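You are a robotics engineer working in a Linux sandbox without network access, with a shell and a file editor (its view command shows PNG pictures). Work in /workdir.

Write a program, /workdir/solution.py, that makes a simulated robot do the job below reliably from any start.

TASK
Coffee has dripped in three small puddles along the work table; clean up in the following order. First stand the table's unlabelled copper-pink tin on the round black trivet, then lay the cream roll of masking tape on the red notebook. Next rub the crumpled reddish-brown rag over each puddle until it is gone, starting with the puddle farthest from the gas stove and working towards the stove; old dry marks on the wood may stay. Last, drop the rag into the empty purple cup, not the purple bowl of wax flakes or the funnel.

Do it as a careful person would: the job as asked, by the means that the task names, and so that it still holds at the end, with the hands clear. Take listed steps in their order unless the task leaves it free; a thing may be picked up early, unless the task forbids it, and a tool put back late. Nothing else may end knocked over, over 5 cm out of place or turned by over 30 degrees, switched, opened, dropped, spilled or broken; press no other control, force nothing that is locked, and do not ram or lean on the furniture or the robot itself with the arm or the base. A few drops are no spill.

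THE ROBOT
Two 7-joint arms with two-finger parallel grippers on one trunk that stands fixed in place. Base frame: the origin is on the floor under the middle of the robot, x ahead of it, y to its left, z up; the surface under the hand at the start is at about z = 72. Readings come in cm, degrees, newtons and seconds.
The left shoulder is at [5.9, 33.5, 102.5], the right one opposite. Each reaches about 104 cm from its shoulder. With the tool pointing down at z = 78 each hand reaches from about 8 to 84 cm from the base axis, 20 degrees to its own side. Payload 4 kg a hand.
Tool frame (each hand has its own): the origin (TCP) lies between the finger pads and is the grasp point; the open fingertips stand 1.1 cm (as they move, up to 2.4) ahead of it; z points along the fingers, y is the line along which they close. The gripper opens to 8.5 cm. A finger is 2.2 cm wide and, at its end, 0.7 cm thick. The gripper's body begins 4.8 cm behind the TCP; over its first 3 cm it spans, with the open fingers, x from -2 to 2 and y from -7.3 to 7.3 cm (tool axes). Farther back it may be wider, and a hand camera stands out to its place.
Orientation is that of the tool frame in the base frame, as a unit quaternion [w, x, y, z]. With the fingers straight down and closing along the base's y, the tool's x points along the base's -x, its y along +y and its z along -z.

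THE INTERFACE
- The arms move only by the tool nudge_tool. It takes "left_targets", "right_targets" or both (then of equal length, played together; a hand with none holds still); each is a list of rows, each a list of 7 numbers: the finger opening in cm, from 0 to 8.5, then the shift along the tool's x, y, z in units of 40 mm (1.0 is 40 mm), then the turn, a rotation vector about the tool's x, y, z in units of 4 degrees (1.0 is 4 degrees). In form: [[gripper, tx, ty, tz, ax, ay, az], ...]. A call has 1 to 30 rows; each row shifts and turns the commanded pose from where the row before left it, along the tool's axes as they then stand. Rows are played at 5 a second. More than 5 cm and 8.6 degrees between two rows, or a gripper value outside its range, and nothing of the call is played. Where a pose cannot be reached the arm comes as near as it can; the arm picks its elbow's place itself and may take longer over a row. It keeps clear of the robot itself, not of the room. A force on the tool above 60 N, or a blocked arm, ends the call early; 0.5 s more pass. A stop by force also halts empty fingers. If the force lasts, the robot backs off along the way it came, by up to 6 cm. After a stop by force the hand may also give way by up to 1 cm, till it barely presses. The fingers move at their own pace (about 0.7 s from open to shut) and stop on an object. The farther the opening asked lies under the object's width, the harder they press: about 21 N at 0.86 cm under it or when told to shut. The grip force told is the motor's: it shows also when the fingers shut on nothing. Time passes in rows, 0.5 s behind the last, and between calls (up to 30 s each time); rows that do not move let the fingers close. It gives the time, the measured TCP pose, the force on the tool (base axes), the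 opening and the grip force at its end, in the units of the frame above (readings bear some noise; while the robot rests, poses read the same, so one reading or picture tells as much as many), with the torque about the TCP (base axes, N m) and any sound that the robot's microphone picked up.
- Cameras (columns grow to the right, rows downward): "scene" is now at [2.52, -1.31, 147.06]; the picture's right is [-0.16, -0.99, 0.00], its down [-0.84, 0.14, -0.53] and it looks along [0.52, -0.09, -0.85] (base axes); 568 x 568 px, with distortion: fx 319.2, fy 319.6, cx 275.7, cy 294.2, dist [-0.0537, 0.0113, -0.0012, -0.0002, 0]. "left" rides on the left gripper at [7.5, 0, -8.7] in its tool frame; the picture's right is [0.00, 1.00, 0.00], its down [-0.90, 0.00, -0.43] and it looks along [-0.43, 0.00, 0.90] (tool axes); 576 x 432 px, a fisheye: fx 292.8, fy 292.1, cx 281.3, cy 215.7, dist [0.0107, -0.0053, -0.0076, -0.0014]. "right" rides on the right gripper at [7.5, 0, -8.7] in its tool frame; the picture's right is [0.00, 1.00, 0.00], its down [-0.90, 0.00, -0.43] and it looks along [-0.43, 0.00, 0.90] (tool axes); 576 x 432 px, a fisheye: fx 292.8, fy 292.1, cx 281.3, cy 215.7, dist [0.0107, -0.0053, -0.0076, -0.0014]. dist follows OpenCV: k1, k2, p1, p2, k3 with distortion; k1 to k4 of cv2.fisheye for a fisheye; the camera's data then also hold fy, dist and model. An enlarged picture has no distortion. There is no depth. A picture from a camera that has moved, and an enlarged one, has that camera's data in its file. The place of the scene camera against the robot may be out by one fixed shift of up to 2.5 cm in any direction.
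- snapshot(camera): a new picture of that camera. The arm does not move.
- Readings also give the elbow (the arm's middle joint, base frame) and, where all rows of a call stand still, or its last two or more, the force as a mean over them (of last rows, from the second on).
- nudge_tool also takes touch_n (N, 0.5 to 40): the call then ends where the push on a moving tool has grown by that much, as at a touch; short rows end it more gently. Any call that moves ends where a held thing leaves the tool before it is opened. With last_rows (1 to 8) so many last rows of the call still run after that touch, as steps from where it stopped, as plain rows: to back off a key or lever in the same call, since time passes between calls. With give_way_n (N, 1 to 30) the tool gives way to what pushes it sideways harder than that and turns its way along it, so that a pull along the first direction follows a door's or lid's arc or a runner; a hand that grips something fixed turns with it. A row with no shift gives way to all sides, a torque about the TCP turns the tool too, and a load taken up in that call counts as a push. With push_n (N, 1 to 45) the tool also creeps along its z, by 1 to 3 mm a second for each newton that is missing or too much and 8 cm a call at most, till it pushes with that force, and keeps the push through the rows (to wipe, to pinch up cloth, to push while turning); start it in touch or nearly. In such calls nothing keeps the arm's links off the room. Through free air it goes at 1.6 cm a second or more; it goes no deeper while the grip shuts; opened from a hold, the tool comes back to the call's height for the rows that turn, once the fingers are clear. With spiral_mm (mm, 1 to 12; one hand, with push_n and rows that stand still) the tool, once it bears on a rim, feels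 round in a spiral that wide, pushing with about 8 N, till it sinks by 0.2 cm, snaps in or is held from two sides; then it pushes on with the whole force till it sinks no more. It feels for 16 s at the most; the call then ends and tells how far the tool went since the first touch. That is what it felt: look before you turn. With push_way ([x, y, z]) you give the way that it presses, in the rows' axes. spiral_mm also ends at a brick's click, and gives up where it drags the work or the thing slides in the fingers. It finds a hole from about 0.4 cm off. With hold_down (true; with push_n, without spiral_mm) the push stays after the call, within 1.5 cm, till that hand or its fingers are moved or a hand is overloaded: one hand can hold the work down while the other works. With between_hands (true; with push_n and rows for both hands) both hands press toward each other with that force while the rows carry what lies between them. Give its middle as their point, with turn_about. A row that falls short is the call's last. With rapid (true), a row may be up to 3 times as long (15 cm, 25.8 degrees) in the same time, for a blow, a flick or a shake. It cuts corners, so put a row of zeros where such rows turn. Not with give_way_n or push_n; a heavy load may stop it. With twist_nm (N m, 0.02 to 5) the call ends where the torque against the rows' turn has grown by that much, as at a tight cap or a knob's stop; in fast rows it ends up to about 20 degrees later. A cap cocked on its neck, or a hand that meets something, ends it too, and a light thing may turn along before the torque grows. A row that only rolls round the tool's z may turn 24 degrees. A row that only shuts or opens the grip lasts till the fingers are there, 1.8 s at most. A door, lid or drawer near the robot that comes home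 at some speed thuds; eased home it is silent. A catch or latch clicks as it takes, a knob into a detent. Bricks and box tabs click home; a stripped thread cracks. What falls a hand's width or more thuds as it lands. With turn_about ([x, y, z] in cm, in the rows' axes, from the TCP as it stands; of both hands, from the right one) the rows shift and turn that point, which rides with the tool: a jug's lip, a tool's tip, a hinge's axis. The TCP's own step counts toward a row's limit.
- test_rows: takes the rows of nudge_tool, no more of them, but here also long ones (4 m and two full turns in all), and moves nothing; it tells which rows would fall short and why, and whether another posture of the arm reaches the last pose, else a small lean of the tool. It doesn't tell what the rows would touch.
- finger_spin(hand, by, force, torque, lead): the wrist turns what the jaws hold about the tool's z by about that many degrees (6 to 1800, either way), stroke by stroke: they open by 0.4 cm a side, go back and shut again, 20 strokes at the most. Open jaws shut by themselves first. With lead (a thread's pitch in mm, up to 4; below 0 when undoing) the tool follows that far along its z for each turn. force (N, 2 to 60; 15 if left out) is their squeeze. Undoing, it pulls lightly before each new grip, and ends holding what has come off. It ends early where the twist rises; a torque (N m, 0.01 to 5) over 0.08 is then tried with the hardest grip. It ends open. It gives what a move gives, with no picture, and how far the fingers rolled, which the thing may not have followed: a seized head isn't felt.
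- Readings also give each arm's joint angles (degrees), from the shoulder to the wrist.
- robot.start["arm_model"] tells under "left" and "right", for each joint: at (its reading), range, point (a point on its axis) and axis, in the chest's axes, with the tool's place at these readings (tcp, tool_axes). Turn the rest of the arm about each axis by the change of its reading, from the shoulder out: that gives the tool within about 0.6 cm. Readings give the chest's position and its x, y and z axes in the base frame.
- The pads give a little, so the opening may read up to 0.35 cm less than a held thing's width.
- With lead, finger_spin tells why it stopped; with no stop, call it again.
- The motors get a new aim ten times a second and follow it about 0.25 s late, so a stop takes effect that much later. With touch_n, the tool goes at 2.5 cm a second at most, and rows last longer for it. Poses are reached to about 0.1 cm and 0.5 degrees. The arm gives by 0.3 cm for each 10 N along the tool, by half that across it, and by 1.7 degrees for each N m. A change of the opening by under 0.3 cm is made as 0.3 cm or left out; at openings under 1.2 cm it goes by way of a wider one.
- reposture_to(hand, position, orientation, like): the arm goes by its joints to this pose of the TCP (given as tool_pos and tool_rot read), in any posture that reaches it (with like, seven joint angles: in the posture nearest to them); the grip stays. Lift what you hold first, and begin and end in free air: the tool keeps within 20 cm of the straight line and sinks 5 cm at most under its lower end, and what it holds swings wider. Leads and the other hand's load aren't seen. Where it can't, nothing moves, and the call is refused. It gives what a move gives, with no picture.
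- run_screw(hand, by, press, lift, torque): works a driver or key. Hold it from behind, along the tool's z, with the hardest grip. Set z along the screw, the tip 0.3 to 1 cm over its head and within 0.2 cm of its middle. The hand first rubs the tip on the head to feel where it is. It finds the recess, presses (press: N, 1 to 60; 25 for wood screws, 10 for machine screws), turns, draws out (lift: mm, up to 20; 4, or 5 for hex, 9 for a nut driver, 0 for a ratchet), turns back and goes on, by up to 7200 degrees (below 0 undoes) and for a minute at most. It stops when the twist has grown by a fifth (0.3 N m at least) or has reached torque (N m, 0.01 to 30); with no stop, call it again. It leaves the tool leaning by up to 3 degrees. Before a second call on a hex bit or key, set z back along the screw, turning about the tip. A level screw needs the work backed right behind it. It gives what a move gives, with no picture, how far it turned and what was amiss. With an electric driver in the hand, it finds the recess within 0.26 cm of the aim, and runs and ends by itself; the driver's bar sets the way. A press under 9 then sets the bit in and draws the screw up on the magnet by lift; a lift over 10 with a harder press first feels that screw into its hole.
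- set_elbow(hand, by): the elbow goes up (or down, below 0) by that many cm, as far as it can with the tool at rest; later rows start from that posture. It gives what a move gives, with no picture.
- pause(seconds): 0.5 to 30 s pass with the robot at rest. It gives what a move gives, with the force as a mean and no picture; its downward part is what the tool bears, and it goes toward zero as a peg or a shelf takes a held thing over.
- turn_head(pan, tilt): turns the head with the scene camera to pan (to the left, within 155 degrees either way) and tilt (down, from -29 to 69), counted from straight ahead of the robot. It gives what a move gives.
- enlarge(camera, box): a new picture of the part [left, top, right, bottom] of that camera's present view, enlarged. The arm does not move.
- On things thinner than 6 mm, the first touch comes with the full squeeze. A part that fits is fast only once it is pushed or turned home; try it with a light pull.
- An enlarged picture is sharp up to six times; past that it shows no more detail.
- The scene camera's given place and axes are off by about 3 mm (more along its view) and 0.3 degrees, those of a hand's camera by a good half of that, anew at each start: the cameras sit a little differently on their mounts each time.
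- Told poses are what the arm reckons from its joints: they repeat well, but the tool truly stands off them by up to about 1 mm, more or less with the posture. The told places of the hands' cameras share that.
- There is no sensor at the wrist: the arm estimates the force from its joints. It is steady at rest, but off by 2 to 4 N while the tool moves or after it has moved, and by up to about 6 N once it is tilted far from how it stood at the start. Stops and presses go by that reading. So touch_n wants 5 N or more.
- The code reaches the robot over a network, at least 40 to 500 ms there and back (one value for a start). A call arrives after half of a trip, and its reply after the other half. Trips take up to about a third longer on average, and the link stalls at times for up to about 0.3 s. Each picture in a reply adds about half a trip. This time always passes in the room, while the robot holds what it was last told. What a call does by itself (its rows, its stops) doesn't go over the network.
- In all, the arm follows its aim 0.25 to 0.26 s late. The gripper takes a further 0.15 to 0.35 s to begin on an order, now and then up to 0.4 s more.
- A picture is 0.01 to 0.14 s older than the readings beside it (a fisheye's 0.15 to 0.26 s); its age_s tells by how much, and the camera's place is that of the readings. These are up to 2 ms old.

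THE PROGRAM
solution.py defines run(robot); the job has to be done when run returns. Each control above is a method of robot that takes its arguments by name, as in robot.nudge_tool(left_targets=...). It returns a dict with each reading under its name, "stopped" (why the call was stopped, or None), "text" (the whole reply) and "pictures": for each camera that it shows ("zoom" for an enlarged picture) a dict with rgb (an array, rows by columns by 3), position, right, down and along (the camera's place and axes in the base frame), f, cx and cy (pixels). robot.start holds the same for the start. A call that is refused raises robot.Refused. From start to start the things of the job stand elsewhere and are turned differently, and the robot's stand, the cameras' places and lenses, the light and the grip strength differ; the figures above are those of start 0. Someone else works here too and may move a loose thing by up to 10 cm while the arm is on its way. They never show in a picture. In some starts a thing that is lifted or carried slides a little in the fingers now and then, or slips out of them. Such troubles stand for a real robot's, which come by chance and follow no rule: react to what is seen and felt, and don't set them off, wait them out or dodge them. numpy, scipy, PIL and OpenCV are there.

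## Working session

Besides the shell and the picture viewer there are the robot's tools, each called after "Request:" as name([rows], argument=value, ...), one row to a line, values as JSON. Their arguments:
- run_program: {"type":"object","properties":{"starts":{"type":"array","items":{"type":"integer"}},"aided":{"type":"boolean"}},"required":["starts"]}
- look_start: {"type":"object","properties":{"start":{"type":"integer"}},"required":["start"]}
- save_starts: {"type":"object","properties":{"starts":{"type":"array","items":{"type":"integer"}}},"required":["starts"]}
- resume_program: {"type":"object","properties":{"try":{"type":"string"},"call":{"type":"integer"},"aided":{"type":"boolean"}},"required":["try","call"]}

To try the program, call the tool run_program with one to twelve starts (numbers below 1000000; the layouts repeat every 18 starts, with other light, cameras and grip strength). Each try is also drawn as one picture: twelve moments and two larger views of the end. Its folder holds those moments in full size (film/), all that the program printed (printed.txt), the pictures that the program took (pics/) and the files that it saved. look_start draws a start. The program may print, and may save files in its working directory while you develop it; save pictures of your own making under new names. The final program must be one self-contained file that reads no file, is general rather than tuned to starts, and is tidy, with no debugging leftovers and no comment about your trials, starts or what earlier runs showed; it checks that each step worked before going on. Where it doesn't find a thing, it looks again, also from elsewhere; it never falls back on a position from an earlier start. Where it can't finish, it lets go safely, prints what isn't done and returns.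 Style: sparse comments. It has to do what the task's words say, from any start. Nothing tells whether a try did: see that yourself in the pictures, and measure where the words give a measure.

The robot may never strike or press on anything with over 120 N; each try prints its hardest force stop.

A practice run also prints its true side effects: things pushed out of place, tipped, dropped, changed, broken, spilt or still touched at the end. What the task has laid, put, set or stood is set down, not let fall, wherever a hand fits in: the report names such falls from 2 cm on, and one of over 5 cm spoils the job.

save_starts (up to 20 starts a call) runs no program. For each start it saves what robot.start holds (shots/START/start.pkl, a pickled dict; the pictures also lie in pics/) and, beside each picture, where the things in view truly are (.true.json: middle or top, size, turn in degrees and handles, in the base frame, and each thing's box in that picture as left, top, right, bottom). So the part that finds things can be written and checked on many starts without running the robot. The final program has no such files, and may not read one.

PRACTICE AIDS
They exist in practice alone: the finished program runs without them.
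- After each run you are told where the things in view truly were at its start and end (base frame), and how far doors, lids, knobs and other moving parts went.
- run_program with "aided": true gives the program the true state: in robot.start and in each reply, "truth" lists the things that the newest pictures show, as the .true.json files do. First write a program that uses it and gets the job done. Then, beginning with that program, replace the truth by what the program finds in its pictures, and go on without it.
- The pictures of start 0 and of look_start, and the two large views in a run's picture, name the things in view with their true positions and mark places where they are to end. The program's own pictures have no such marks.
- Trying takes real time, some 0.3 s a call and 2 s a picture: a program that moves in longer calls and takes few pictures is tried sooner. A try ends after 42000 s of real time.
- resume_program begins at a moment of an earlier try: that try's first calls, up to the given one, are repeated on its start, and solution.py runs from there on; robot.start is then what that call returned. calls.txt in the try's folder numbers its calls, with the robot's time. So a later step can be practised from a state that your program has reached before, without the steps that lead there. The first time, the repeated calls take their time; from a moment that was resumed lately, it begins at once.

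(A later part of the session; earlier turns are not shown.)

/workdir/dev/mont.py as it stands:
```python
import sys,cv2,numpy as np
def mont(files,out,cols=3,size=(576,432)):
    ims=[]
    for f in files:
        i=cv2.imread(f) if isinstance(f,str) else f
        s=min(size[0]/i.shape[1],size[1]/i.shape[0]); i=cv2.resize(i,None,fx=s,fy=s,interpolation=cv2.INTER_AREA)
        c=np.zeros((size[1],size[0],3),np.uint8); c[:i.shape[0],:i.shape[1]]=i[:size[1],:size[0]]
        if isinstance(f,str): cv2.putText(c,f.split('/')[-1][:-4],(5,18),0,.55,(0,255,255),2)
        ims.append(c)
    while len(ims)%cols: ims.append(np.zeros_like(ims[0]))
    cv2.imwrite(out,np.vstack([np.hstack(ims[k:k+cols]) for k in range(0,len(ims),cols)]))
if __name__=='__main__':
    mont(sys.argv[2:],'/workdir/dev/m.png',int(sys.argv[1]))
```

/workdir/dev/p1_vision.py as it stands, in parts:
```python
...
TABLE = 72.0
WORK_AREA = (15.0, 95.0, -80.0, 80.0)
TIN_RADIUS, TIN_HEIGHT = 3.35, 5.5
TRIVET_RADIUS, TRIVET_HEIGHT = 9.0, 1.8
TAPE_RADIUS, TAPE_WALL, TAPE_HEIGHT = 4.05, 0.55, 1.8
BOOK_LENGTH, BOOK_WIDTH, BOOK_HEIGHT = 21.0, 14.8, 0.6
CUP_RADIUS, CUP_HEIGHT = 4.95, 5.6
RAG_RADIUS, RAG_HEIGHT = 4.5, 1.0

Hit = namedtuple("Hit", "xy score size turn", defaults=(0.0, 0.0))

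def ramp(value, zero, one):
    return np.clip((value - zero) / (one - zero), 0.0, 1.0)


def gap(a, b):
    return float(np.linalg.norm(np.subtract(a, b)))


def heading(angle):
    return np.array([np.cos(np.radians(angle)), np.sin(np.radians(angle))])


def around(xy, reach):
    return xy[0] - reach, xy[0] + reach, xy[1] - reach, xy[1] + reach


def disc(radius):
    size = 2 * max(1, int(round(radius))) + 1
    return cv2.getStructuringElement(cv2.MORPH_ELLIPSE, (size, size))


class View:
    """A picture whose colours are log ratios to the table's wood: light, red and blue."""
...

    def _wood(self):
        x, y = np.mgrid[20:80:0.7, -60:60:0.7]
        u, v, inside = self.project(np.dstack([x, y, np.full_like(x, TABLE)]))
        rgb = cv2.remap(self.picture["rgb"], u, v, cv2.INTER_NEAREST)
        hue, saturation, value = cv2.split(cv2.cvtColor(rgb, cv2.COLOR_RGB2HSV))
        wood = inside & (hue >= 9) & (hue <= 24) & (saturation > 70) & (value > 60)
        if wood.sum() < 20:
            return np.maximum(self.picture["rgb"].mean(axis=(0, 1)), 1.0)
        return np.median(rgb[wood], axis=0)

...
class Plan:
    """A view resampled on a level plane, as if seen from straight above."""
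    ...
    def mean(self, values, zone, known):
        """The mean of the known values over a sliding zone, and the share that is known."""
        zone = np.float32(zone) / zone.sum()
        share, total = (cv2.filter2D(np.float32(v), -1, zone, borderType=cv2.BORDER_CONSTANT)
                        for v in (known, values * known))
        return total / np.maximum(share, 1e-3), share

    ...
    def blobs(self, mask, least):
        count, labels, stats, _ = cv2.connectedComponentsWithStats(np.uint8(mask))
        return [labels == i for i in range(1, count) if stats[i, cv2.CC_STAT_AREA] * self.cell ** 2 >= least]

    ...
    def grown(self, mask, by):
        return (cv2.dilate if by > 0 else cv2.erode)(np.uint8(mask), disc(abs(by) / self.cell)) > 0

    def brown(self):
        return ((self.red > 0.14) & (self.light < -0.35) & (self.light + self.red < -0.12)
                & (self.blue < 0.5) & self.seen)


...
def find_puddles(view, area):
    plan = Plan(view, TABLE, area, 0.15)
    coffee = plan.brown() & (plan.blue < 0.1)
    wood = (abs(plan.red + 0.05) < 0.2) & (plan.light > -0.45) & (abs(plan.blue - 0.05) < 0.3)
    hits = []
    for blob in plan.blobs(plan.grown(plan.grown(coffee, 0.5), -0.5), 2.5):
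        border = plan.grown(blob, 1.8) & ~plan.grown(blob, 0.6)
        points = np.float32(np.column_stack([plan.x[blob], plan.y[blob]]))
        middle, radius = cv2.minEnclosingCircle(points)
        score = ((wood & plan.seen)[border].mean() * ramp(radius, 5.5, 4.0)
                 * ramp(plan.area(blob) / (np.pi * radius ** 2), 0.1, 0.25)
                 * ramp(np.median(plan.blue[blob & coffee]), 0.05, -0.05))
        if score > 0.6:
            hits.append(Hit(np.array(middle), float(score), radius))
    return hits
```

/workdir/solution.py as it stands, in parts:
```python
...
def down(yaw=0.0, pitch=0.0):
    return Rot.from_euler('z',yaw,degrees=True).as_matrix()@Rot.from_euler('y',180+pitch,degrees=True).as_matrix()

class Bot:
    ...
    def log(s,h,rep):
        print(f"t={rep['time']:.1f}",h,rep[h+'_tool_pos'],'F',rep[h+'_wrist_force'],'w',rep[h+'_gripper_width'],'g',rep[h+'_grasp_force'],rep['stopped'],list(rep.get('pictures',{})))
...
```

View /workdir/dev/m.png

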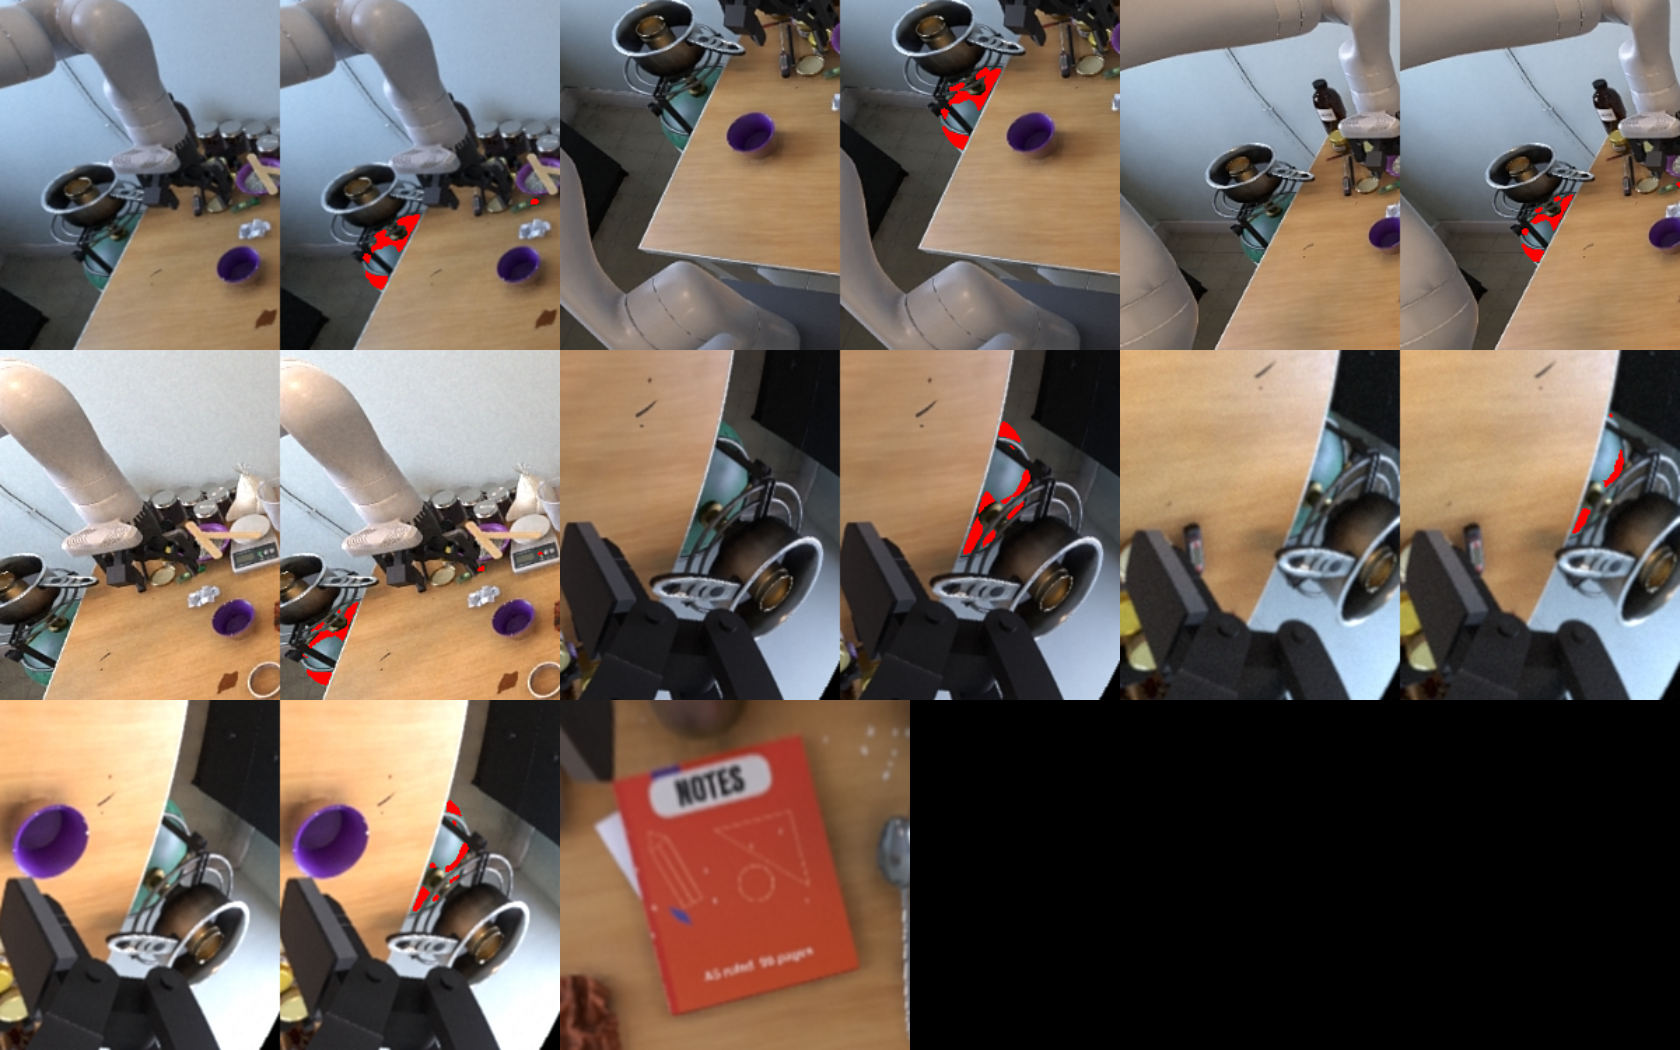

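```bash
cd /workdir; python3 - <<'EOF'
s=open('dev/p1_vision.py').read()
s=s.replace("BOOK_HEIGHT = 21.0, 14.8, 0.6","BOOK_HEIGHT = 20.5, 16.5, 0.6")
s=s.replace("RAG_RADIUS, RAG_HEIGHT = 4.5, 1.0\n","RAG_RADIUS, RAG_HEIGHT = 4.5, 1.0\nGAS_BOTTLE_HEIGHT = 35.0\n")
s=s.replace('''                 * ramp(np.median(plan.blue[blob & coffee]), 0.05, -0.05))''','''                 * ramp(np.median(plan.red[blob & coffee]), 0.18, 0.28)
                 * ramp(np.median(plan.blue[blob & coffee]), 0.05, -0.05))''')
s=s.replace('''    def _wood(self):''','''    def hide_held_rag(self):
        """Blanks out the cloth at the fingertips and tells how many pixels it covers."""
        light, red, blue, hidden = cv2.split(self.layers)
        cloth = np.uint8((red > 0.1) & (light < -0.3) & (light + red < -0.05) & (blue < 0.5))
        _, labels = cv2.connectedComponents(cv2.morphologyEx(cloth, cv2.MORPH_CLOSE, disc(4)))
        row, column = int(self.picture["cy"] + 0.1 * self.picture["f"]), int(self.picture["cx"])
        touching = labels[row - 25:row + 40, column - 45:column + 45]
        held = np.isin(labels, touching[touching > 0])
        self.layers[..., 3] = np.maximum(hidden, cv2.dilate(np.uint8(held), disc(6)))
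        return int(held.sum())

    def _wood(self):''')
s+='''

def find_drops(view, xy, reach):
    """What is left of a puddle, or None where its place is not in plain view."""
    plan = Plan(view, TABLE, around(xy, reach + 3), 0.1)
    zone = np.hypot(plan.x - xy[0], plan.y - xy[1]) < reach
    if plan.seen[zone].mean() < 0.9:
        return None
    shade = np.where(plan.seen, plan.light, np.median(plan.light[plan.seen]))
    wood = cv2.medianBlur(np.uint8(np.clip(128 + 100 * shade, 0, 255)), 41) / 100.0 - 1.28
    wet = ((shade < wood - 0.18) | plan.brown()) & (plan.blue < 0.1) & (plan.red > 0.02) & plan.seen
    return [Hit(plan.middle(blob), 1.0, plan.area(blob)) for blob in plan.blobs(wet & zone, 0.05)]


def find_stove(view):
    """The stove is known by its teal gas bottle."""
    plan = Plan(view, GAS_BOTTLE_HEIGHT, (-20, 180, -180, 180), 1.0)
    teal = plan.seen & (plan.red < -0.5) & (plan.blue < 0.62) & (plan.red + plan.blue < -0.12)
    hits = [Hit(plan.middle(blob & teal), float(ramp(plan.area(blob & teal), 20, 120)))
            for blob in plan.blobs(plan.grown(teal, 5), 0)]
    return max(hits, key=lambda hit: hit.score, default=Hit(np.zeros(2), 0.0))


FINDERS = {"tin": find_tin, "trivet": find_trivet, "tape": find_tape,
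           "notebook": find_notebook, "rag": find_rag, "cup": find_cup}
'''
open('dev/p1_vision.py','w').write(s)
EOF
cat > dev/p2_job.py <<'EOF'


class Slipped(Exception):
    """The thing is no longer in the fingers."""


class Stuck(Exception):
    """The job cannot be carried on."""


def pointing_down(yaw):
    return Rotation.from_euler("ZY", [yaw, 180], degrees=True)


def distance_to_segment(point, a, b):
    along = np.clip(np.dot(point - a, b - a) / max(np.dot(b - a, b - a), 1e-9), 0, 1)
    return gap(point, a + along * (b - a))


class Arm:
    """One arm, moved with its fingers pointing down."""

    def __init__(self, robot, side, readings):
        self.robot, self.side, self.readings = robot, side, readings
        self.opening, self.yaw = OPEN, 0.0
        self.held_width = None

    @property
    def position(self):
        return np.array(self.readings[self.side + "_tool_pos"], float)

    @property
    def xy(self):
        return self.position[:2]

    @property
    def z(self):
        return self.position[2]

    @property
    def width(self):
        return self.readings[self.side + "_gripper_width"]

    def look(self):
        return View(self.robot.snapshot(camera=self.side)["pictures"][self.side])

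    def _play(self, rows, **options):
        for first in range(0, len(rows), 30):
            reply = self.robot.nudge_tool(**{self.side + "_targets": rows[first:first + 30]}, **options)
            self.readings.update(reply)
            stopped = reply["stopped"] or ""
            if self.held_width is not None and ("left the tool" in stopped or self.width < self.held_width - 0.45):
                raise Slipped
            if stopped:
                return False
        return True

    def follow(self, points, step=4.0, **options):
        """Goes through the points, turning to self.yaw on the way; False if it was stopped."""
        w, x, y, z = self.readings[self.side + "_tool_rot"]
        place, frame, rows = self.position, Rotation.from_quat([x, y, z, w]), []
        for point in np.array(points, float):
            turn = (frame.inv() * pointing_down(self.yaw)).as_rotvec(degrees=True)
            count = int(max(1, np.ceil(gap(point, place) / step), np.ceil(np.linalg.norm(turn) / 8)))
            for _ in range(count):
                shift = frame.inv().apply(point - place) / count
                rows.append([float(v) for v in (self.opening, *shift / 4, *turn / count / 4)])
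                frame = frame * Rotation.from_rotvec(turn / count, degrees=True)
            place = point
        return self._play(rows, **options)

    def go(self, xy, z, step=4.0):
        goal = [*xy, z]
        if self.follow([goal], step) and gap(self.position, goal) > 0.4:
            self.follow([goal], step)
        return gap(self.position, goal) < 1.0

    def travel(self, xy, z, yaw=None, step=4.0):
        """Rises first and sinks last."""
        if z > self.z + 0.5:
            self.go(self.xy, z, step)
        if yaw is not None:
            self.yaw = yaw
        if self.z > z + 0.5:
            self.follow([[*xy, min(self.z, z + 6)]], step)
        return self.go(xy, z, step)

    def feel_down(self, xy, lowest, expected):
        """Sinks till it touches; a touch above the expected height has to be felt twice."""
        for _ in range(5):
            before = self.z
            if self.follow([[*xy, lowest]], 0.4, touch_n=6) or self.z < expected or self.z > before - 0.2:
                break
        return self.z

    def set_jaws(self, opening):
        self.opening, self.held_width = opening, None
        self._play([[opening, 0, 0, 0, 0, 0, 0]] * 3)

    def grip(self, opening, least, most):
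        self.set_jaws(opening)
        if not least <= self.width <= most:
            raise Slipped
        self.held_width = self.width

    def let_go(self, opening):
        self.set_jaws(opening)
        self.go(self.xy, max(self.z, HOVER), 2.5)
        self.opening = OPEN


class Job:
    def __init__(self, robot):
        self.robot = robot
        readings = dict(robot.start)
        self.left, self.right = Arm(robot, "left", readings), Arm(robot, "right", readings)
        self.places, self.puddles, self.stove = {}, [], None
        self.wiped = 0

    # Finding things

    def survey(self):
        views = [View(picture) for picture in self.robot.start["pictures"].values()]
        for name, find in FINDERS.items():
            hit = max((find(view, WORK_AREA) for view in views), key=lambda hit: hit.score)
            if hit.score > SURE:
                self.places[name] = hit.xy
        self.note_stove(views)
        self.park(self.left)

    def note_stove(self, views):
        hit = max(map(find_stove, views), key=lambda hit: hit.score)
        if hit.score > SURE:
            self.stove = hit.xy

    def head_view(self, pan, tilt=55):
        self.robot.turn_head(pan=pan, tilt=tilt)
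        return View(self.robot.snapshot(camera="scene")["pictures"]["scene"])

    def base_of(self, name, xy):
        """The height of what a thing at this place rests on."""
        if name == "tin" and gap(xy, self.places.get("trivet", np.inf)) < TRIVET_RADIUS - 1:
            return TABLE + TRIVET_HEIGHT
        if name in ("tape", "rag") and gap(xy, self.places.get("notebook", np.inf)) < BOOK_LENGTH / 2:
            return TABLE + BOOK_HEIGHT
        return TABLE

    def see(self, name, view, least=LIKELY):
        """Looks for a thing near its last place and notes where it is."""
        if name not in self.places:
            return False
        area, base = around(self.places[name], 24 if name in ("trivet", "notebook") else 19), self.base_of(name, self.places[name])
        hit = FINDERS[name](view, area, base)
        if self.base_of(name, hit.xy) != base:
            hit = FINDERS[name](view, area, self.base_of(name, hit.xy))
        if hit.score > least:
            self.places[name] = hit.xy
        return hit.score > least

    def other_views(self, arm, near):
        yield self.head_view(0 if near is None else float(np.degrees(np.arctan2(near[1], near[0]))))
        if near is not None:
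            arm.travel(near, HOVER + 10)
            yield arm.look()
        side = 1 if arm is self.left else -1
        for x, y in ((40, 30), (40, 0), (58, 0), (58, 35), (35, 55)):
            arm.travel((x, side * y), HIGH, 0)
            yield arm.look()
            yield self.head_view(-20 * side if y else 20 * side)

    def search(self, arm, name):
        for number, view in enumerate(self.other_views(arm, self.places.get(name))):
            if self.see(name, view):
                return
            if number > 0 or name not in self.places:
                hit = FINDERS[name](view, WORK_AREA)
                if hit.score > SURE:
                    self.places[name] = hit.xy
                    return
        raise Stuck(f"the {name} was not found")

    def locate(self, arm, name, approach):
        """Approaches a thing till it is seen where it was thought to be; gives that view."""
        for _ in range(6):
            if name not in self.places:
                self.search(arm, name)
            thought = self.places[name]
            approach(thought)
            view = arm.look()
            if not self.see(name, view):
                self.search(arm, name)
            elif gap(self.places[name], thought) < 2.0:
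                return view
        raise Stuck(f"the {name} could not be pinned down")

    def hover(self, arm, name, z=HOVER):
        return self.locate(arm, name, lambda xy: arm.travel(xy, z, 0))

    # Keeping clear

    def park(self, arm):
        arm.opening = OPEN
        arm.travel((42, 38 if arm is self.left else -42), HIGH, 0)

    def clear_yaw(self, xy, margin=0.0):
        """A yaw at which the gripper's wide side stays off the cup."""
        def room(yaw):
            half = GRIPPER_HALF_SPAN * heading(yaw + 90)
            return distance_to_segment(self.places["cup"], xy - half, xy + half) - CUP_RADIUS - 2.5 - margin
        if "cup" not in self.places:
            return 0
        return max((0, 20, -20, 45, 70, 90, 120), key=lambda yaw: min(room(yaw), 1.0))

    def route(self, start, goal, radius, avoid):
        """A way with at most one bend that passes clear of the (place, radius, weight) things."""
        def cost(bend):
            legs = (start, bend), (bend, goal)
            return sum(gap(*leg) for leg in legs) + sum(
                weight * max(0.0, size + radius - min(distance_to_segment(xy, *leg) for leg in legs))
                for xy, size, weight in avoid)
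        low, high = np.minimum(start, goal) - 3, np.maximum(start, goal) + 3
        bends = [np.array([x, y]) for x in np.linspace(low[0], high[0], 9) for y in np.linspace(low[1], high[1], 9)]
        return [min([(start + goal) / 2] + bends, key=cost), goal]

    def obstacles(self, but):
        things = [(self.places[name], size, weight) for name, size, weight in
                  (("cup", CUP_RADIUS + 3, 50), ("rag", RAG_RADIUS, 4), ("tape", TAPE_RADIUS, 4))
                  if name in self.places and name != but]
        return things

    def carry(self, arm, name, offset, z, xy):
        """Takes the held thing, which is offset from the tool, over a place."""
        if abs(arm.z - z) > 0.5:
            arm.go(arm.xy, z, 1.5)
        way = self.route(arm.xy + offset, xy, TAPE_RADIUS, self.obstacles(name))
        try:
            arm.follow([[*(point - offset), z] for point in way], CARRY_STEP)
        finally:
            self.places[name] = arm.xy + offset

    # The steps

    def repeat(self, arm, name, done, attempt, opening):
        for _ in range(TRIES):
            if done():
                return
            try:
                attempt()
            except Slipped:
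                print(f"The {name} is not in the fingers; looking for it again.")
            arm.let_go(opening)
        if not done():
            raise Stuck(f"the {name} would not stay in its place")

    def tin_stands(self):
        view = self.hover(self.right, "tin", HOVER + 2)
        self.see("trivet", view, SURE)
        return gap(self.places["tin"], self.places.get("trivet", np.inf)) < 3.5

    def move_tin(self):
        arm, xy = self.right, self.places["tin"]
        base = self.base_of("tin", xy)
        arm.go(xy, base + TIN_HEIGHT + 2.5, 2.5)
        if arm.feel_down(xy, base + TIN_GRIP, base + TIN_GRIP + 0.4) > base + TIN_GRIP + 0.4:
            return
        arm.grip(2 * TIN_RADIUS - 1.1, 2 * TIN_RADIUS - 0.4, 2 * TIN_RADIUS + 0.4)
        resting = arm.z - base + TABLE + TRIVET_HEIGHT
        self.locate(arm, "trivet", lambda xy: self.carry(arm, "tin", np.zeros(2), resting + 1.5, xy))
        arm.go(self.places["trivet"], arm.z, 1.5)
        arm.feel_down(self.places["trivet"], resting - 1.0, resting + 0.3)
        self.places["tin"] = arm.xy

    def tape_lies(self):
        view = self.hover(self.left, "tape")
        self.see("cup", view, SURE)
        self.see("notebook", view, SURE)
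        return gap(self.places["tape"], self.places.get("notebook", np.inf)) < 3.5

    def move_tape(self):
        arm, middle = self.left, self.places["tape"]
        base = self.base_of("tape", middle)
        yaw = self.clear_yaw(middle, TAPE_RADIUS)
        offset = -(TAPE_RADIUS - TAPE_WALL / 2) * heading(yaw + 90)
        wall = middle - offset
        arm.opening = 3.5
        arm.travel(wall, base + 8, yaw)
        arm.go(wall, base + TAPE_HEIGHT + FINGERTIP + 0.7, 2.0)
        if arm.feel_down(wall, base + 1.2, base + FINGERTIP + 0.4) > base + FINGERTIP + 0.9:
            return
        arm.go(wall, arm.z + 0.4)
        arm.grip(0, 0.3, 1.2)
        resting = arm.z - base + TABLE + BOOK_HEIGHT
        self.locate(arm, "notebook", lambda xy: self.carry(arm, "tape", offset, resting + 2.0, xy))
        arm.go(self.places["notebook"] - offset, arm.z, 1.5)
        arm.feel_down(self.places["notebook"] - offset, resting - 1.0, resting + 0.3)
        self.places["tape"] = arm.xy + offset

    def note_puddles(self, view):
        for hit in find_puddles(view, WORK_AREA):
            covered = any(gap(hit.xy, self.places[name]) < size for name, size in
                          (("trivet", TRIVET_RADIUS + 2), ("cup", CUP_RADIUS + 1), ("rag", 3)) if name in self.places)
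            if not covered and all(gap(hit.xy, other.xy) > 5 for other in self.puddles):
                self.puddles.append(hit)

    def order_puddles(self):
        arm = self.left
        arm.travel((44, 8), HIGH, 0)
        view = arm.look()
        for name in ("rag", "cup"):
            self.see(name, view, SURE)
        self.note_puddles(view)
        views = self.other_views(arm, None)
        while len(self.puddles) < PUDDLES:
            view = next(views, None)
            if view is None:
                break
            self.note_puddles(view)
        for pan in (30, -30, 0, 60, -60):
            if self.stove is None:
                arm.travel((40, 0 if pan > 0 else 35), HIGH, 0)
                self.note_stove([self.head_view(pan, 45), arm.look()])
        if self.stove is None:
            raise Stuck("the stove was not found")
        best = sorted(self.puddles, key=lambda hit: -hit.score)[:PUDDLES]
        self.puddles = sorted(best, key=lambda hit: -gap(hit.xy, self.stove))

    def take_rag(self):
        arm = self.left
        view = self.hover(arm, "rag")
        self.see("cup", view, SURE)
        xy = self.places["rag"]
        base = self.base_of("rag", xy)
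        arm.opening = 5.0
        arm.travel(xy, HOVER - 2, self.clear_yaw(xy))
        arm.go(xy, base + 5.0, 2.0)
        if arm.feel_down(xy, base + 1.2, base + FINGERTIP + 0.4) > base + FINGERTIP + 1.2:
            raise Slipped
        arm.go(xy, arm.z + 0.7)
        arm.grip(0, -1.0, 2.5)
        arm.go(xy, RAG_CARRY, 2.0)
        self.rag_view()

    def rag_view(self):
        view = self.left.look()
        if view.hide_held_rag() < 800:
            raise Slipped
        return view

    def carry_rag(self, xy, z=RAG_CARRY, yaw=None):
        arm = self.left
        if arm.z < z - 0.5:
            arm.go(arm.xy, z, 2.5)
        arm.yaw = arm.yaw if yaw is None else yaw
        later = [(hit.xy, hit.size, 5) for hit in self.puddles[self.wiped + 1:]]
        arm.follow([[*point, z] for point in self.route(arm.xy, xy, RAG_RADIUS, later)], 3.0)

    def drops_left(self, puddle):
        for ahead, z in ((7, RAG_CARRY + 1), (9, RAG_CARRY + 5), (8, RAG_CARRY + 12)):
            self.carry_rag(puddle.xy + ahead * heading(self.left.yaw), z)
            view = self.rag_view()
            self.see("cup", view, SURE)
            drops = find_drops(view, puddle.xy, puddle.size + 2.0)
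            if drops is not None:
                return drops
        raise Stuck("a puddle's place cannot be seen")

    def rub(self, xy, radius):
        arm = self.left
        self.carry_rag(xy, yaw=self.clear_yaw(xy, radius))
        arm.go(xy, TABLE + FINGERTIP + 2.0, 2.5)
        z = arm.feel_down(xy, TABLE + 1.2, TABLE + FINGERTIP + 0.8)
        if z < TABLE + FINGERTIP + 1.5:
            turns = np.linspace(0, 720, 27)[1:]
            reach = radius * np.minimum(1, np.minimum(turns, 750 - turns) / 110)
            arm.follow([[*(xy + r * heading(turn)), z] for r, turn in zip(reach, turns)], 1.5, push_n=RUB_FORCE)
        arm.go(arm.xy, RAG_CARRY, 2.5)

    def wipe(self, puddle):
        xy = puddle.xy
        for passes in range(1, 7):
            self.rub(xy, float(np.clip(puddle.size - 0.7, 1.5, 3.0)))
            drops = self.drops_left(puddle)
            if not drops and passes > 1:
                return
            xy = max(drops, key=lambda hit: hit.size).xy if drops else puddle.xy
            if drops and passes == 3:
                self.lay_rag_down(puddle.xy)
                self.take_rag()
        raise Stuck("a puddle would not come off")

    def lay_rag_down(self, xy):
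        self.carry_rag(xy)
        self.left.go(xy, TABLE + FINGERTIP + 1.5, 2.0)
        self.places["rag"] = xy
        self.left.let_go(5.0)

    def with_rag(self, action):
        """Does something with the rag in hand, fetching it again whenever it is lost."""
        arm = self.left
        for _ in range(TRIES):
            try:
                if arm.held_width is None:
                    self.take_rag()
                return action()
            except Slipped:
                print("The rag is not in the fingers; looking for it again.")
                self.places["rag"] = arm.xy
                arm.let_go(5.0)
        raise Stuck("the rag would not stay in the fingers")

    def drop_rag(self):
        arm = self.left
        self.locate(arm, "cup", lambda xy: self.carry_rag(xy + 5 * heading(arm.yaw), RAG_CARRY + 3))
        self.locate(arm, "cup", lambda xy: self.carry_rag(xy, RAG_CARRY + 1))
        self.rag_view()
        xy = self.places["cup"]
        arm.go(xy, TABLE + CUP_HEIGHT + FINGERTIP + 2.0, 1.5)
        arm.feel_down(xy, TABLE + FINGERTIP + 2.0, TABLE + FINGERTIP + 2.5)
        self.places["rag"] = xy
        arm.let_go(3.5)

    def rag_in_cup(self):
        view = self.hover(self.left, "cup", HOVER + 6)
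        xy = self.places["cup"]
        plan = Plan(view, TABLE + CUP_HEIGHT, around(xy, 12), 0.2)
        radius = np.hypot(plan.x - xy[0], plan.y - xy[1])
        cloth = plan.grown(plan.grown(plan.brown(), -0.2), 0.2)
        inside = sum(plan.area(blob & (radius < CUP_RADIUS)) for blob in plan.blobs(cloth, 1))
        over = sum(plan.area(blob & (radius > CUP_RADIUS)) for blob in plan.blobs(cloth, 1)
                   if (blob & (radius < CUP_RADIUS - 0.7)).any())
        return inside > 3 and over < 0.15 * inside

    def stand_tin(self):
        self.repeat(self.right, "tin", self.tin_stands, self.move_tin, OPEN)
        self.park(self.right)

    def lay_tape(self):
        self.repeat(self.left, "tape", self.tape_lies, self.move_tape, 3.0)

    def wipe_puddles(self):
        self.order_puddles()
        for puddle in self.puddles:
            self.with_rag(lambda: self.wipe(puddle))
            self.wiped += 1
        if self.wiped < PUDDLES:
            print(f"Not done: only {self.wiped} puddles were found and wiped.")

    def stow_rag(self):
        for _ in range(3):
            self.with_rag(self.drop_rag)
            if self.rag_in_cup():
                return
        raise Stuck("the rag does not lie in the cup")

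    def stand_back(self):
        for arm in (self.left, self.right):
            try:
                if arm.held_width is not None:
                    arm.feel_down(arm.xy, TABLE + FINGERTIP, TABLE + FINGERTIP + 0.5)
            except Slipped:
                pass
            if arm.opening < OPEN:
                arm.let_go(min(arm.width + 3, OPEN))
            self.park(arm)


def run(robot):
    job = Job(robot)
    steps = [("tin on the trivet", job.stand_tin), ("tape on the notebook", job.lay_tape),
             ("puddles wiped", job.wipe_puddles), ("rag in the cup", job.stow_rag)]
    try:
        job.survey()
        while steps:
            steps[0][1]()
            print("Done:", steps.pop(0)[0])
    except (Stuck, robot.Refused) as reason:
        print(f"Stopped, as {reason}. Not done:", ", ".join(name for name, _ in steps))
    job.stand_back()
EOF
python3 - <<'EOF'
s=open('/workdir/dev/p1_vision.py').read()
s=s.replace('''GAS_BOTTLE_HEIGHT = 35.0
''','''GAS_BOTTLE_HEIGHT = 35.0
PUDDLES = 3

OPEN, FINGERTIP, GRIPPER_HALF_SPAN = 8.5, 2.4, 7.3
HOVER, RAG_CARRY, HIGH = TABLE + 12, TABLE + 13, TABLE + 28
TIN_GRIP = 3.8
CARRY_STEP = 2.0
RUB_FORCE = 6
LIKELY, SURE = 0.45, 0.6
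TRIES = 6
''')
open('/workdir/dev/p1_vision.py','w').write(s)
EOF
cat > dev/p3_debug.py <<'EOF'


# ---- development logger (not part of the final program) ----
import json as _json
_run = run
_NAMES = {"tin": "empty tin", "trivet": "trivet", "tape": "masking tape roll", "notebook": "notebook", "rag": "rag", "cup": "plastic cup"}
class _Spy:
    def __init__(s, r):
        s._r, s.start, s.Refused, s.n = r, r.start, r.Refused, 0
        s.truth = r.start.get("truth"); s.last = r.start; s.log = open("log.jsonl", "w"); s.det = open("detail.txt", "w")
    def __getattr__(s, name):
        f = getattr(s._r, name)
        def call(**kw):
            rep = f(**kw); s.n += 1
            if rep.get("truth"): s.truth = rep["truth"]
            if "time" in rep: s.last = rep
            if rep.get("pictures"):
                s.log.write(_json.dumps(dict(n=s.n, cam=list(rep["pictures"]), truth=rep.get("truth"), read={k: v for k, v in s.last.items() if k.endswith(("_pos", "_rot", "_width")) or k == "time"})) + "\n"); s.log.flush()
            if name == "nudge_tool":
                h = "left" if "left_targets" in kw else "right"
                o = {k: v for k, v in kw.items() if "targets" not in k}
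                st = (rep["stopped"] or "")
                st = "touch" if "as much as was asked" in st else st[:110]
                extra = [l for l in rep["text"].split("\n") if not l.startswith(("time", "left_", "right_", "chest", "head", "stopped", "left joints", "right joints"))]
                line = f"#{s.n} t={rep['time']:.1f} {h[0]} {rep[h+'_tool_pos']} F{rep[h+'_wrist_force']} w={rep[h+'_gripper_width']} g={rep[h+'_grasp_force']} {o or ''} {st} {extra or ''}"
                s.say(line, bool(extra) or st not in ("", "touch"))
            return rep
        return call
    def say(s, line, loud=False):
        s.det.write(line + "\n"); s.det.flush()
        if loud: print(line)
def run(robot):
    spy = _Spy(robot)
    def wrap(name, f):
        def g(view, area, base=TABLE):
            h = f(view, area, base); e = ""
            c = [t.get("centre", t.get("top")) for t in spy.truth or [] if t["name"] == _NAMES[name]]
            if c:
                t = min(c, key=lambda p: gap(p[:2], h.xy)); e = f"true {t} err {gap(t[:2], h.xy):.2f}"
            spy.say(f"   #{spy.n} see {name} {np.round(h.xy, 1)} score {h.score:.2f} {e}")
            return h
        return g
    for k in FINDERS: FINDERS[k] = wrap(k, FINDERS[k])
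    def trace(obj, name, fmt):
        f = obj[name] if isinstance(obj, dict) else getattr(obj, name)
        def g(*a, **k):
            r = f(*a, **k); spy.say(f"   #{spy.n} {name} {fmt(r)}"); return r
        if isinstance(obj, dict): obj[name] = g
        else: setattr(obj, name, g)
    hits = lambda r: None if r is None else [(np.round(h.xy, 1).tolist(), round(h.score, 2), round(h.size, 2)) for h in (r if isinstance(r, list) else [r])]
    for n in ("find_puddles", "find_drops", "find_stove"): trace(globals(), n, hits)
    trace(View, "hide_held_rag", str)
    _run(spy)
EOF
cat > dev/build.sh <<'EOF'
cd /workdir
if [ "$1" = final ]; then cat dev/p1_vision.py dev/p2_job.py > solution.py; else cat dev/p1_vision.py dev/p2_job.py dev/p3_debug.py $1 > solution.py; fi
python3 -c "import solution"
EOF
bash dev/build.sh
```

```text
(no output)
```

Request:
run_program(starts=[10], aided=true)

```text
start 10: the program ran to its end; ended at 203 s after 122 calls; force stops 0; side effects: none; picture: runs/009_start10/film.png
truly, at the start (base frame, cm): empty tin middle [38.0, -13.0, 74.7], turned -90.0 degrees; trivet top [35.0, -35.7, 73.8], turned -69.0 degrees; masking tape roll middle [36.4, 10.3, 72.9], turned -12.0 degrees; notebook middle [68.8, -9.0, 72.3], turned -76.0 degrees; rag middle [55.0, 5.1, 72.8], its own corners [[50.5, 8.7, 72.5], [51.6, 1.7, 72.0], [59.0, 1.6, 72.5], [59.0, 8.4, 72.6]], 62% lying open; plastic cup middle [59.0, 14.5, 74.8], turned -178.0 degrees; tin lid middle [38.0, -13.0, 76.9], turned -90.0 degrees; strip of masking tape middle [36.0, 14.4, 72.9], turned -174.0 degrees; trivet middle [35.0, -35.7, 72.9], turned -69.0 degrees; fresh tissue middle [62.9, -35.0, 72.1], its own corners [[58.0, -29.5, 72.1], [57.0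, -39.4, 72.0], [67.3, -40.5, 72.0], [68.2, -30.6, 72.0]], 100% lying open; spoon middle [64.0, -23.5, 72.9], turned 6.0 degrees; crumpled tissue middle [65.5, 27.4, 72.9], its own corners [[62.8, 31.0, 72.6], [63.4, 24.7, 72.0], [68.2, 24.4, 72.0], [67.6, 29.9, 72.1]], 61% lying open; tin lid middle [79.5, -35.0, 76.9], turned -50.0 degrees; notebook cover middle [68.8, -9.0, 72.6], turned to -0.0 degrees (shut 0.0, open 178.0)
truly, at the end (base frame, cm): empty tin middle [34.9, -35.9, 76.5], turned -90.0 degrees; masking tape roll middle [68.3, -9.0, 73.6], turned -19.0 degrees; notebook middle [68.8, -9.0, 72.3], turned -75.0 degrees; rag middle [58.8, 14.3, 73.4], its own corners [[59.0, 15.4, 72.5], [55.3, 15.3, 75.7], [59.7, 12.4, 72.6], [62.7, 14.6, 74.2]], 23% lying open; plastic cup middle [59.0, 14.5, 74.8], turned -178.0 degrees; tin lid middle [34.9, -35.9, 78.7], turned -90.0 degrees; trivet middle [35.0, -35.7, 72.9], turned -69.0 degrees; fresh tissue middle [62.9, -35.0, 72.1], its own corners [[58.0, -29.5, 72.1], [57.0, -39.4, 72.0], [67.3, -40.5, 72.0], [68.2, -30.6, 72.0]], 100% lying open; crumpled tissue middle [65.5, 27.4, 72.9], its own corners [[62.8, 31.0, 72.6], [63.4, 24.7, 72.0], [68.2, 24.4, 72.0], [67.6, 29.9, 72.1]], 61% lying open; tape label middle [53.0, -70.2, 72.2], turned -99.0 degrees; spoon middle [64.0, -23.5, 72.9], turned 6.0 degrees; tape label middle [56.2, -70.2, 72.3], turned -86.0 degrees; lighter middle [74.4, 31.8, 72.6], turned -60.0 degrees; tape label middle [59.4, -70.2, 72.2], turned -79.0 degrees; tin lid middle [75.5, 39.6, 72.6], turned -90.0 degrees; probe thermometer middle [80.1, 48.0, 72.8], turned 22.0 degrees
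truly, parts that move: notebook cover turns from 0 (shut) to 178 (open) degrees: -0 at the start, -0 to -0 on the way, -0 at the end; scale light button slides from 0 (shut) to 1 (open) mm: -0 at the start, -0 to -0 on the way, -0 at the end; scale tare button slides from 0 (shut) to 1 (open) mm: -0 at the start, -0 to -0 on the way, -0 at the end; scale power button slides from 0 (shut) to 1 (open) mm: -0 at the start, -0 to -0 on the way, -0 at the end; lighter button slides from 0 (shut) to 4 (open) mm: -0 at the start, -0 to -0 on the way, -0 at the end
Done: tin on the trivet
#36 t=58.5 l [68.1, -5.16, 81.74] F[1.1, 1.2, -0.1] w=3.04 g=0.2   ['left hand out of reach, approached as far as the arm can: row 4 (row 4: joint 4 at its end (1 is at the shoulder); short by 2.2 cm and 0.0 degrees)']
#37 t=59.4 l [68.13, -5.17, 82.81] F[1.5, 1.4, -0.1] w=3.04 g=0.1   ['left hand out of reach, approached as far as the arm can: row 1 (row 1: joint 4 at its end (1 is at the shoulder); short by 1.2 cm and 0.0 degrees)']
#39 t=65.0 l [67.9, -5.09, 84.09] F[1.6, 0.9, -1.0] w=8.52 g=0.1   ['left hand out of reach, approached as far as the arm can: row 1 (row 1: joint 4 at its end (1 is at the shoulder); short by 4.1 cm and 1.0 degrees)']
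#40 t=65.8 l [67.84, -5.37, 83.96] F[1.1, 1.1, 0.1] w=8.52 g=0.0   ['left hand out of reach, approached as far as the arm can: row 1 (row 1: joint 4 at its end (1 is at the shoulder); short by 1.7 cm and 0.0 degrees)']
Done: tape on the notebook
#42 t=67.6 l [67.62, -5.25, 86.1] F[-0.1, 0.8, 0.2] w=8.52 g=0.0   ['left hand out of reach, approached as far as the arm can: row 1 (row 1: joint 4 at its end (1 is at the shoulder); short by 1.1 cm and 0.0 degrees)']
#43 t=68.5 l [67.5, -5.2, 87.18] F[-0.5, 0.1, 0.3] w=8.52 g=0.0   ['left hand out of reach, approached as far as the arm can: row 1 (row 1: joint 4 at its end (1 is at the shoulder); short by 2.4 cm and 0.0 degrees)']
Done: puddles wiped
Done: rag in the cup
```

```bash
cd /workdir/runs/009_start10; grep -v "^#" detail.txt | cut -c1-150 | sed -n 19,80p; grep -n "^#" detail.txt | sed -n 14,36p | cut -c1-110
```

```text
   #0 find_stove [([88.0, 99.3], 1.0, 0.0)]
   #0 find_stove [([108.0, 80.0], 0.0, 0.0)]
   #0 find_stove [([70.5, 102.6], 0.0, 0.0)]
   #5 see tin [ 38.1 -13.1] score 0.95 true [38.0, -13.0, 74.7] err 0.09
   #5 see trivet [ 35.1 -35.6] score 0.96 true [35.0, -35.7, 73.8] err 0.14
   #11 see trivet [ 34.9 -35.9] score 0.71 true [35.0, -35.7, 73.8] err 0.21
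   #18 see tin [ 34.8 -36. ] score 0.92 true [34.9, -35.9, 76.5] err 0.10
   #18 see trivet [ 34.9 -35.9] score 0.81 true [35.0, -35.7, 73.8] err 0.21
   #23 see tape [36.  10.3] score 0.83 true [36.4, 10.3, 72.9] err 0.43
   #23 see cup [52.8 12.1] score 0.14 true [59.0, 14.5, 74.8] err 6.64
   #23 see notebook [55.8 -3. ] score 0.19 true [68.8, -9.0, 72.3] err 14.30
   #32 see notebook [68.2 -9. ] score 0.77 true [68.8, -9.0, 72.3] err 0.55
   #41 see tape [67.9 -9. ] score 0.89 true [68.3, -9.0, 73.6] err 0.35
   #41 see cup [58.8 14.1] score 0.95 true [59.0, 14.5, 74.8] err 0.45
   #41 see notebook [68.8 -9. ] score 0.80 true [68.8, -9.0, 72.3] err 0.05
   #45 see rag [54.8  4.7] score 1.00 true [55.0, 5.1, 72.8] err 0.41
   #45 see cup [58.6 14.3] score 0.95 true [59.0, 14.5, 74.8] err 0.45
   #45 find_puddles [([39.8, -0.9], 1.0, 2.45), ([39.7, 20.0], 1.0, 2.86), ([46.6, -15.0], 1.0, 2.59)]
   #48 see rag [54.8  4.9] score 1.00 true [55.0, 5.1, 72.8] err 0.30
   #48 see cup [58.5 14.4] score 0.93 true [59.0, 14.5, 74.8] err 0.51
   #56 hide_held_rag 10318
   #65 hide_held_rag 7982
   #65 see cup [58.6 14.1] score 0.78 true [59.0, 14.5, 74.8] err 0.57
   #65 find_drops []
   #74 hide_held_rag 7731
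   #74 see cup [58.8 14.2] score 0.77 true [59.0, 14.5, 74.8] err 0.37
   #74 find_drops []
   #82 hide_held_rag 5512
   #82 see cup [58.6 14.2] score 0.93 true [59.0, 14.5, 74.8] err 0.50
   #82 find_drops []
   #90 hide_held_rag 6751
   #90 see cup [58.4 14.2] score 0.93 true [59.0, 14.5, 74.8] err 0.66
   #90 find_drops []
   #98 hide_held_rag 4664
   #98 see cup [51.  15.9] score 0.10 true [59.0, 14.5, 74.8] err 8.11
   #98 find_drops []
   #106 hide_held_rag 4784
   #106 see cup [51.1 15.7] score 0.12 true [59.0, 14.5, 74.8] err 8.01
   #106 find_drops []
   #109 see cup [58.7 14.4] score 0.91 true [59.0, 14.5, 74.8] err 0.30
   #111 see cup [58.5 14.5] score 0.91 true [59.0, 14.5, 74.8] err 0.47
   #112 hide_held_rag 3971
   #119 see cup [58.6 14.4] score 0.92 true [59.0, 14.5, 74.8] err 0.41
38:#16 t=25.5 r [34.9, -35.85, 85.94] F[-0.2, 1.0, -1.0] w=8.47 g=0.1   
39:#17 t=26.3 r [34.97, -35.86, 86.04] F[0.5, 0.9, 0.0] w=8.47 g=0.1   
42:#19 t=27.9 r [35.01, -35.79, 99.91] F[-0.5, 0.4, -0.6] w=8.47 g=0.2   
43:#20 t=29.1 r [42.04, -42.07, 100.01] F[-2.0, 1.7, -0.1] w=8.47 g=0.0   
44:#21 t=31.5 l [35.85, 11.45, 89.99] F[0.3, -1.6, -0.5] w=8.52 g=0.0   
45:#22 t=32.5 l [35.82, 11.52, 83.96] F[0.8, -0.1, -0.5] w=8.52 g=0.0   
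49:#24 t=34.5 l [36.02, 14.1, 84.0] F[-1.2, 0.1, 0.3] w=3.55 g=0.0   
50:#25 t=35.5 l [35.94, 14.08, 80.02] F[1.1, 1.2, -0.5] w=3.55 g=0.1   
51:#26 t=36.5 l [36.03, 14.04, 76.84] F[0.9, 0.4, 2.2] w=3.55 g=0.1   
52:#27 t=38.9 l [35.93, 14.02, 74.3] F[-0.3, 0.9, 1.1] w=3.55 g=0.1 {'touch_n': 6} touch 
53:#28 t=39.7 l [36.01, 14.04, 74.69] F[1.4, 1.7, 0.5] w=3.55 g=0.1   
54:#29 t=45.7 l [35.97, 14.05, 74.67] F[0.1, 1.9, 1.1] w=0.6 g=23.7   
55:#30 t=46.7 l [35.97, 14.07, 77.31] F[0.2, 1.0, 1.5] w=0.6 g=23.7   
56:#31 t=51.9 l [68.65, -5.06, 77.32] F[1.6, -0.9, -1.0] w=0.6 g=23.6   
58:#33 t=53.2 l [68.41, -5.18, 77.34] F[1.0, 0.8, 0.4] w=0.6 g=23.6   
59:#34 t=55.3 l [68.35, -5.29, 75.36] F[0.2, 1.0, -0.2] w=0.6 g=23.3 {'touch_n': 6} touch 
60:#35 t=57.1 l [68.35, -5.29, 75.37] F[0.2, 0.6, -0.9] w=3.04 g=0.0   
61:#36 t=58.5 l [68.1, -5.16, 81.74] F[1.1, 1.2, -0.1] w=3.04 g=0.2   ['left hand out of reach, approached as 
62:#37 t=59.4 l [68.13, -5.17, 82.81] F[1.5, 1.4, -0.1] w=3.04 g=0.1   ['left hand out of reach, approached as
63:#38 t=64.2 l [67.85, -5.1, 83.99] F[1.7, 0.0, -1.3] w=8.52 g=0.1   
64:#39 t=65.0 l [67.9, -5.09, 84.09] F[1.6, 0.9, -1.0] w=8.52 g=0.1   ['left hand out of reach, approached as 
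65:#40 t=65.8 l [67.84, -5.37, 83.96] F[1.1, 1.1, 0.1] w=8.52 g=0.0   ['left hand out of reach, approached as 
69:#42 t=67.6 l [67.62, -5.25, 86.1] F[-0.1, 0.8, 0.2] w=8.52 g=0.0   ['left hand out of reach, approached as 
```

View /workdir/runs/009_start10/film.png

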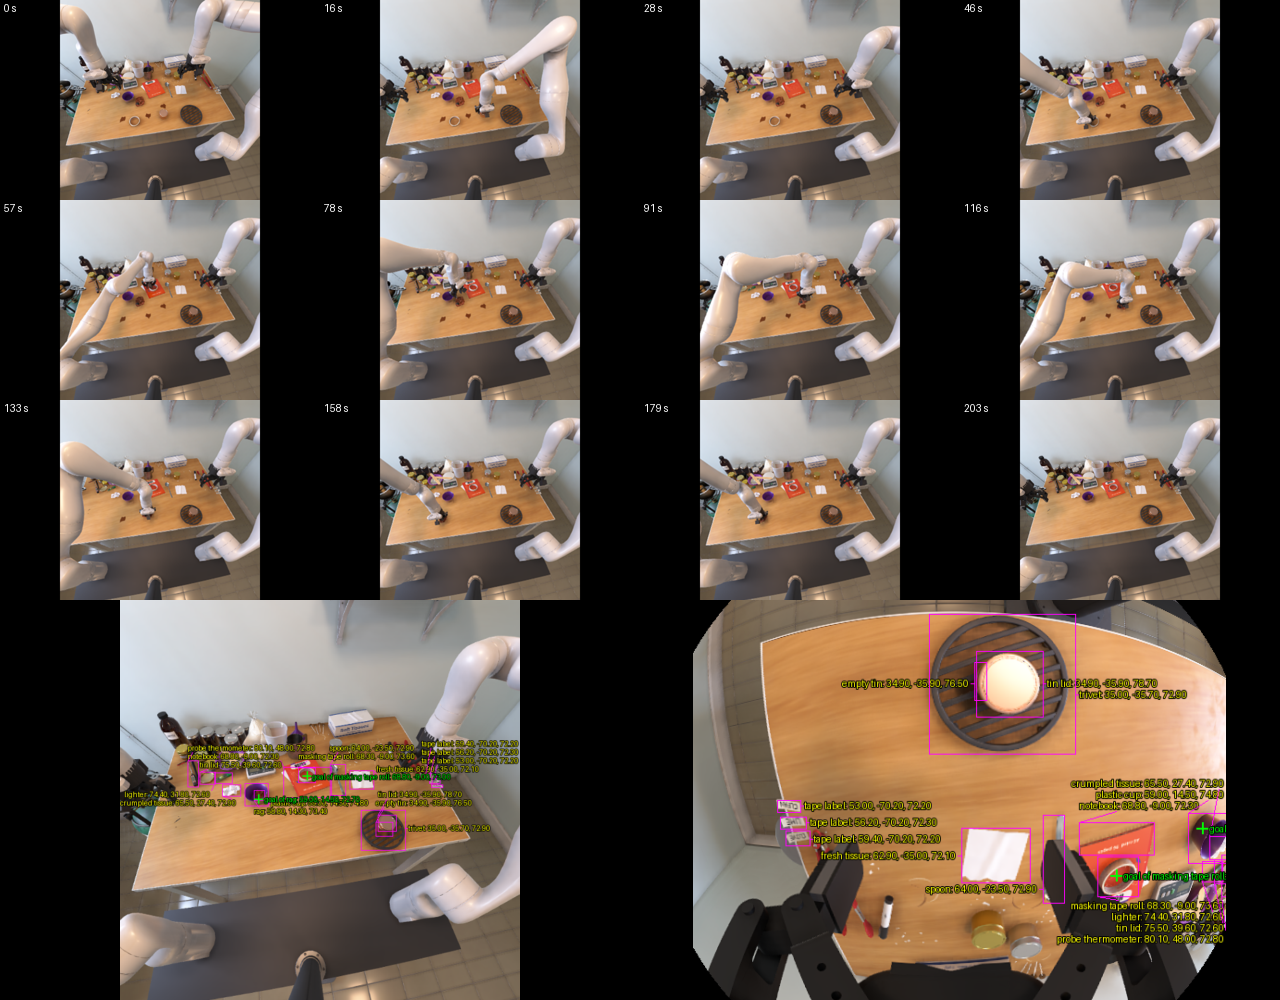

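```bash
cd /workdir/runs/009_start10; ls -l --time-style=full-iso | cut -c30-; python3 -c "
import json
for l in open('log.jsonl'):
    d=json.loads(l); print(d['n'],[(t['centre'],t['tilt']) for t in d['truth'] if 'strip' in t['name']],end='; ')
"; cd pics; ls *.png | wc -l; python3 - <<'EOF'
import sys,glob; sys.path.insert(0,'/workdir/dev')
from mont import mont
f=sorted(glob.glob('*.png'))[3:]
mont(f,'/workdir/dev/m.png',5,(346,260))
EOF
```

```text
596 1970-01-01 00:00:00.000000000 +0000 calls.txt
117 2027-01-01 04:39:09.428517677 +0000 detail.txt
096 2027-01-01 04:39:30.234052203 +0000 film
277 1970-01-01 00:00:00.000000000 +0000 film.png
732 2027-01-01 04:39:04.922051278 +0000 log.jsonl
096 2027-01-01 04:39:04.915669766 +0000 pics
406 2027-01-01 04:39:04.942051279 +0000 printed.txt
828 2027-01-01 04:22:54.048524684 +0000 solution.py
5 [([36.0, 14.4, 72.9], 90)]; 11 []; 18 []; 23 [([36.0, 14.4, 72.9], 90)]; 32 [([68.7, -4.8, 75.6], 90)]; 41 []; 45 [([68.4, -5.0, 73.6], 90)]; 48 [([68.4, -5.0, 73.6], 90)]; 56 [([68.4, -5.0, 73.6], 90)]; 65 []; 74 []; 82 []; 90 []; 98 [([68.4, -5.0, 73.6], 90)]; 106 [([68.4, -5.0, 73.6], 90)]; 109 [([68.4, -5.0, 73.6], 90)]; 111 [([68.4, -5.0, 73.6], 90)]; 112 [([68.4, -5.0, 73.6], 90)]; 119 [([68.4, -5.0, 73.6], 90)]; 22
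```

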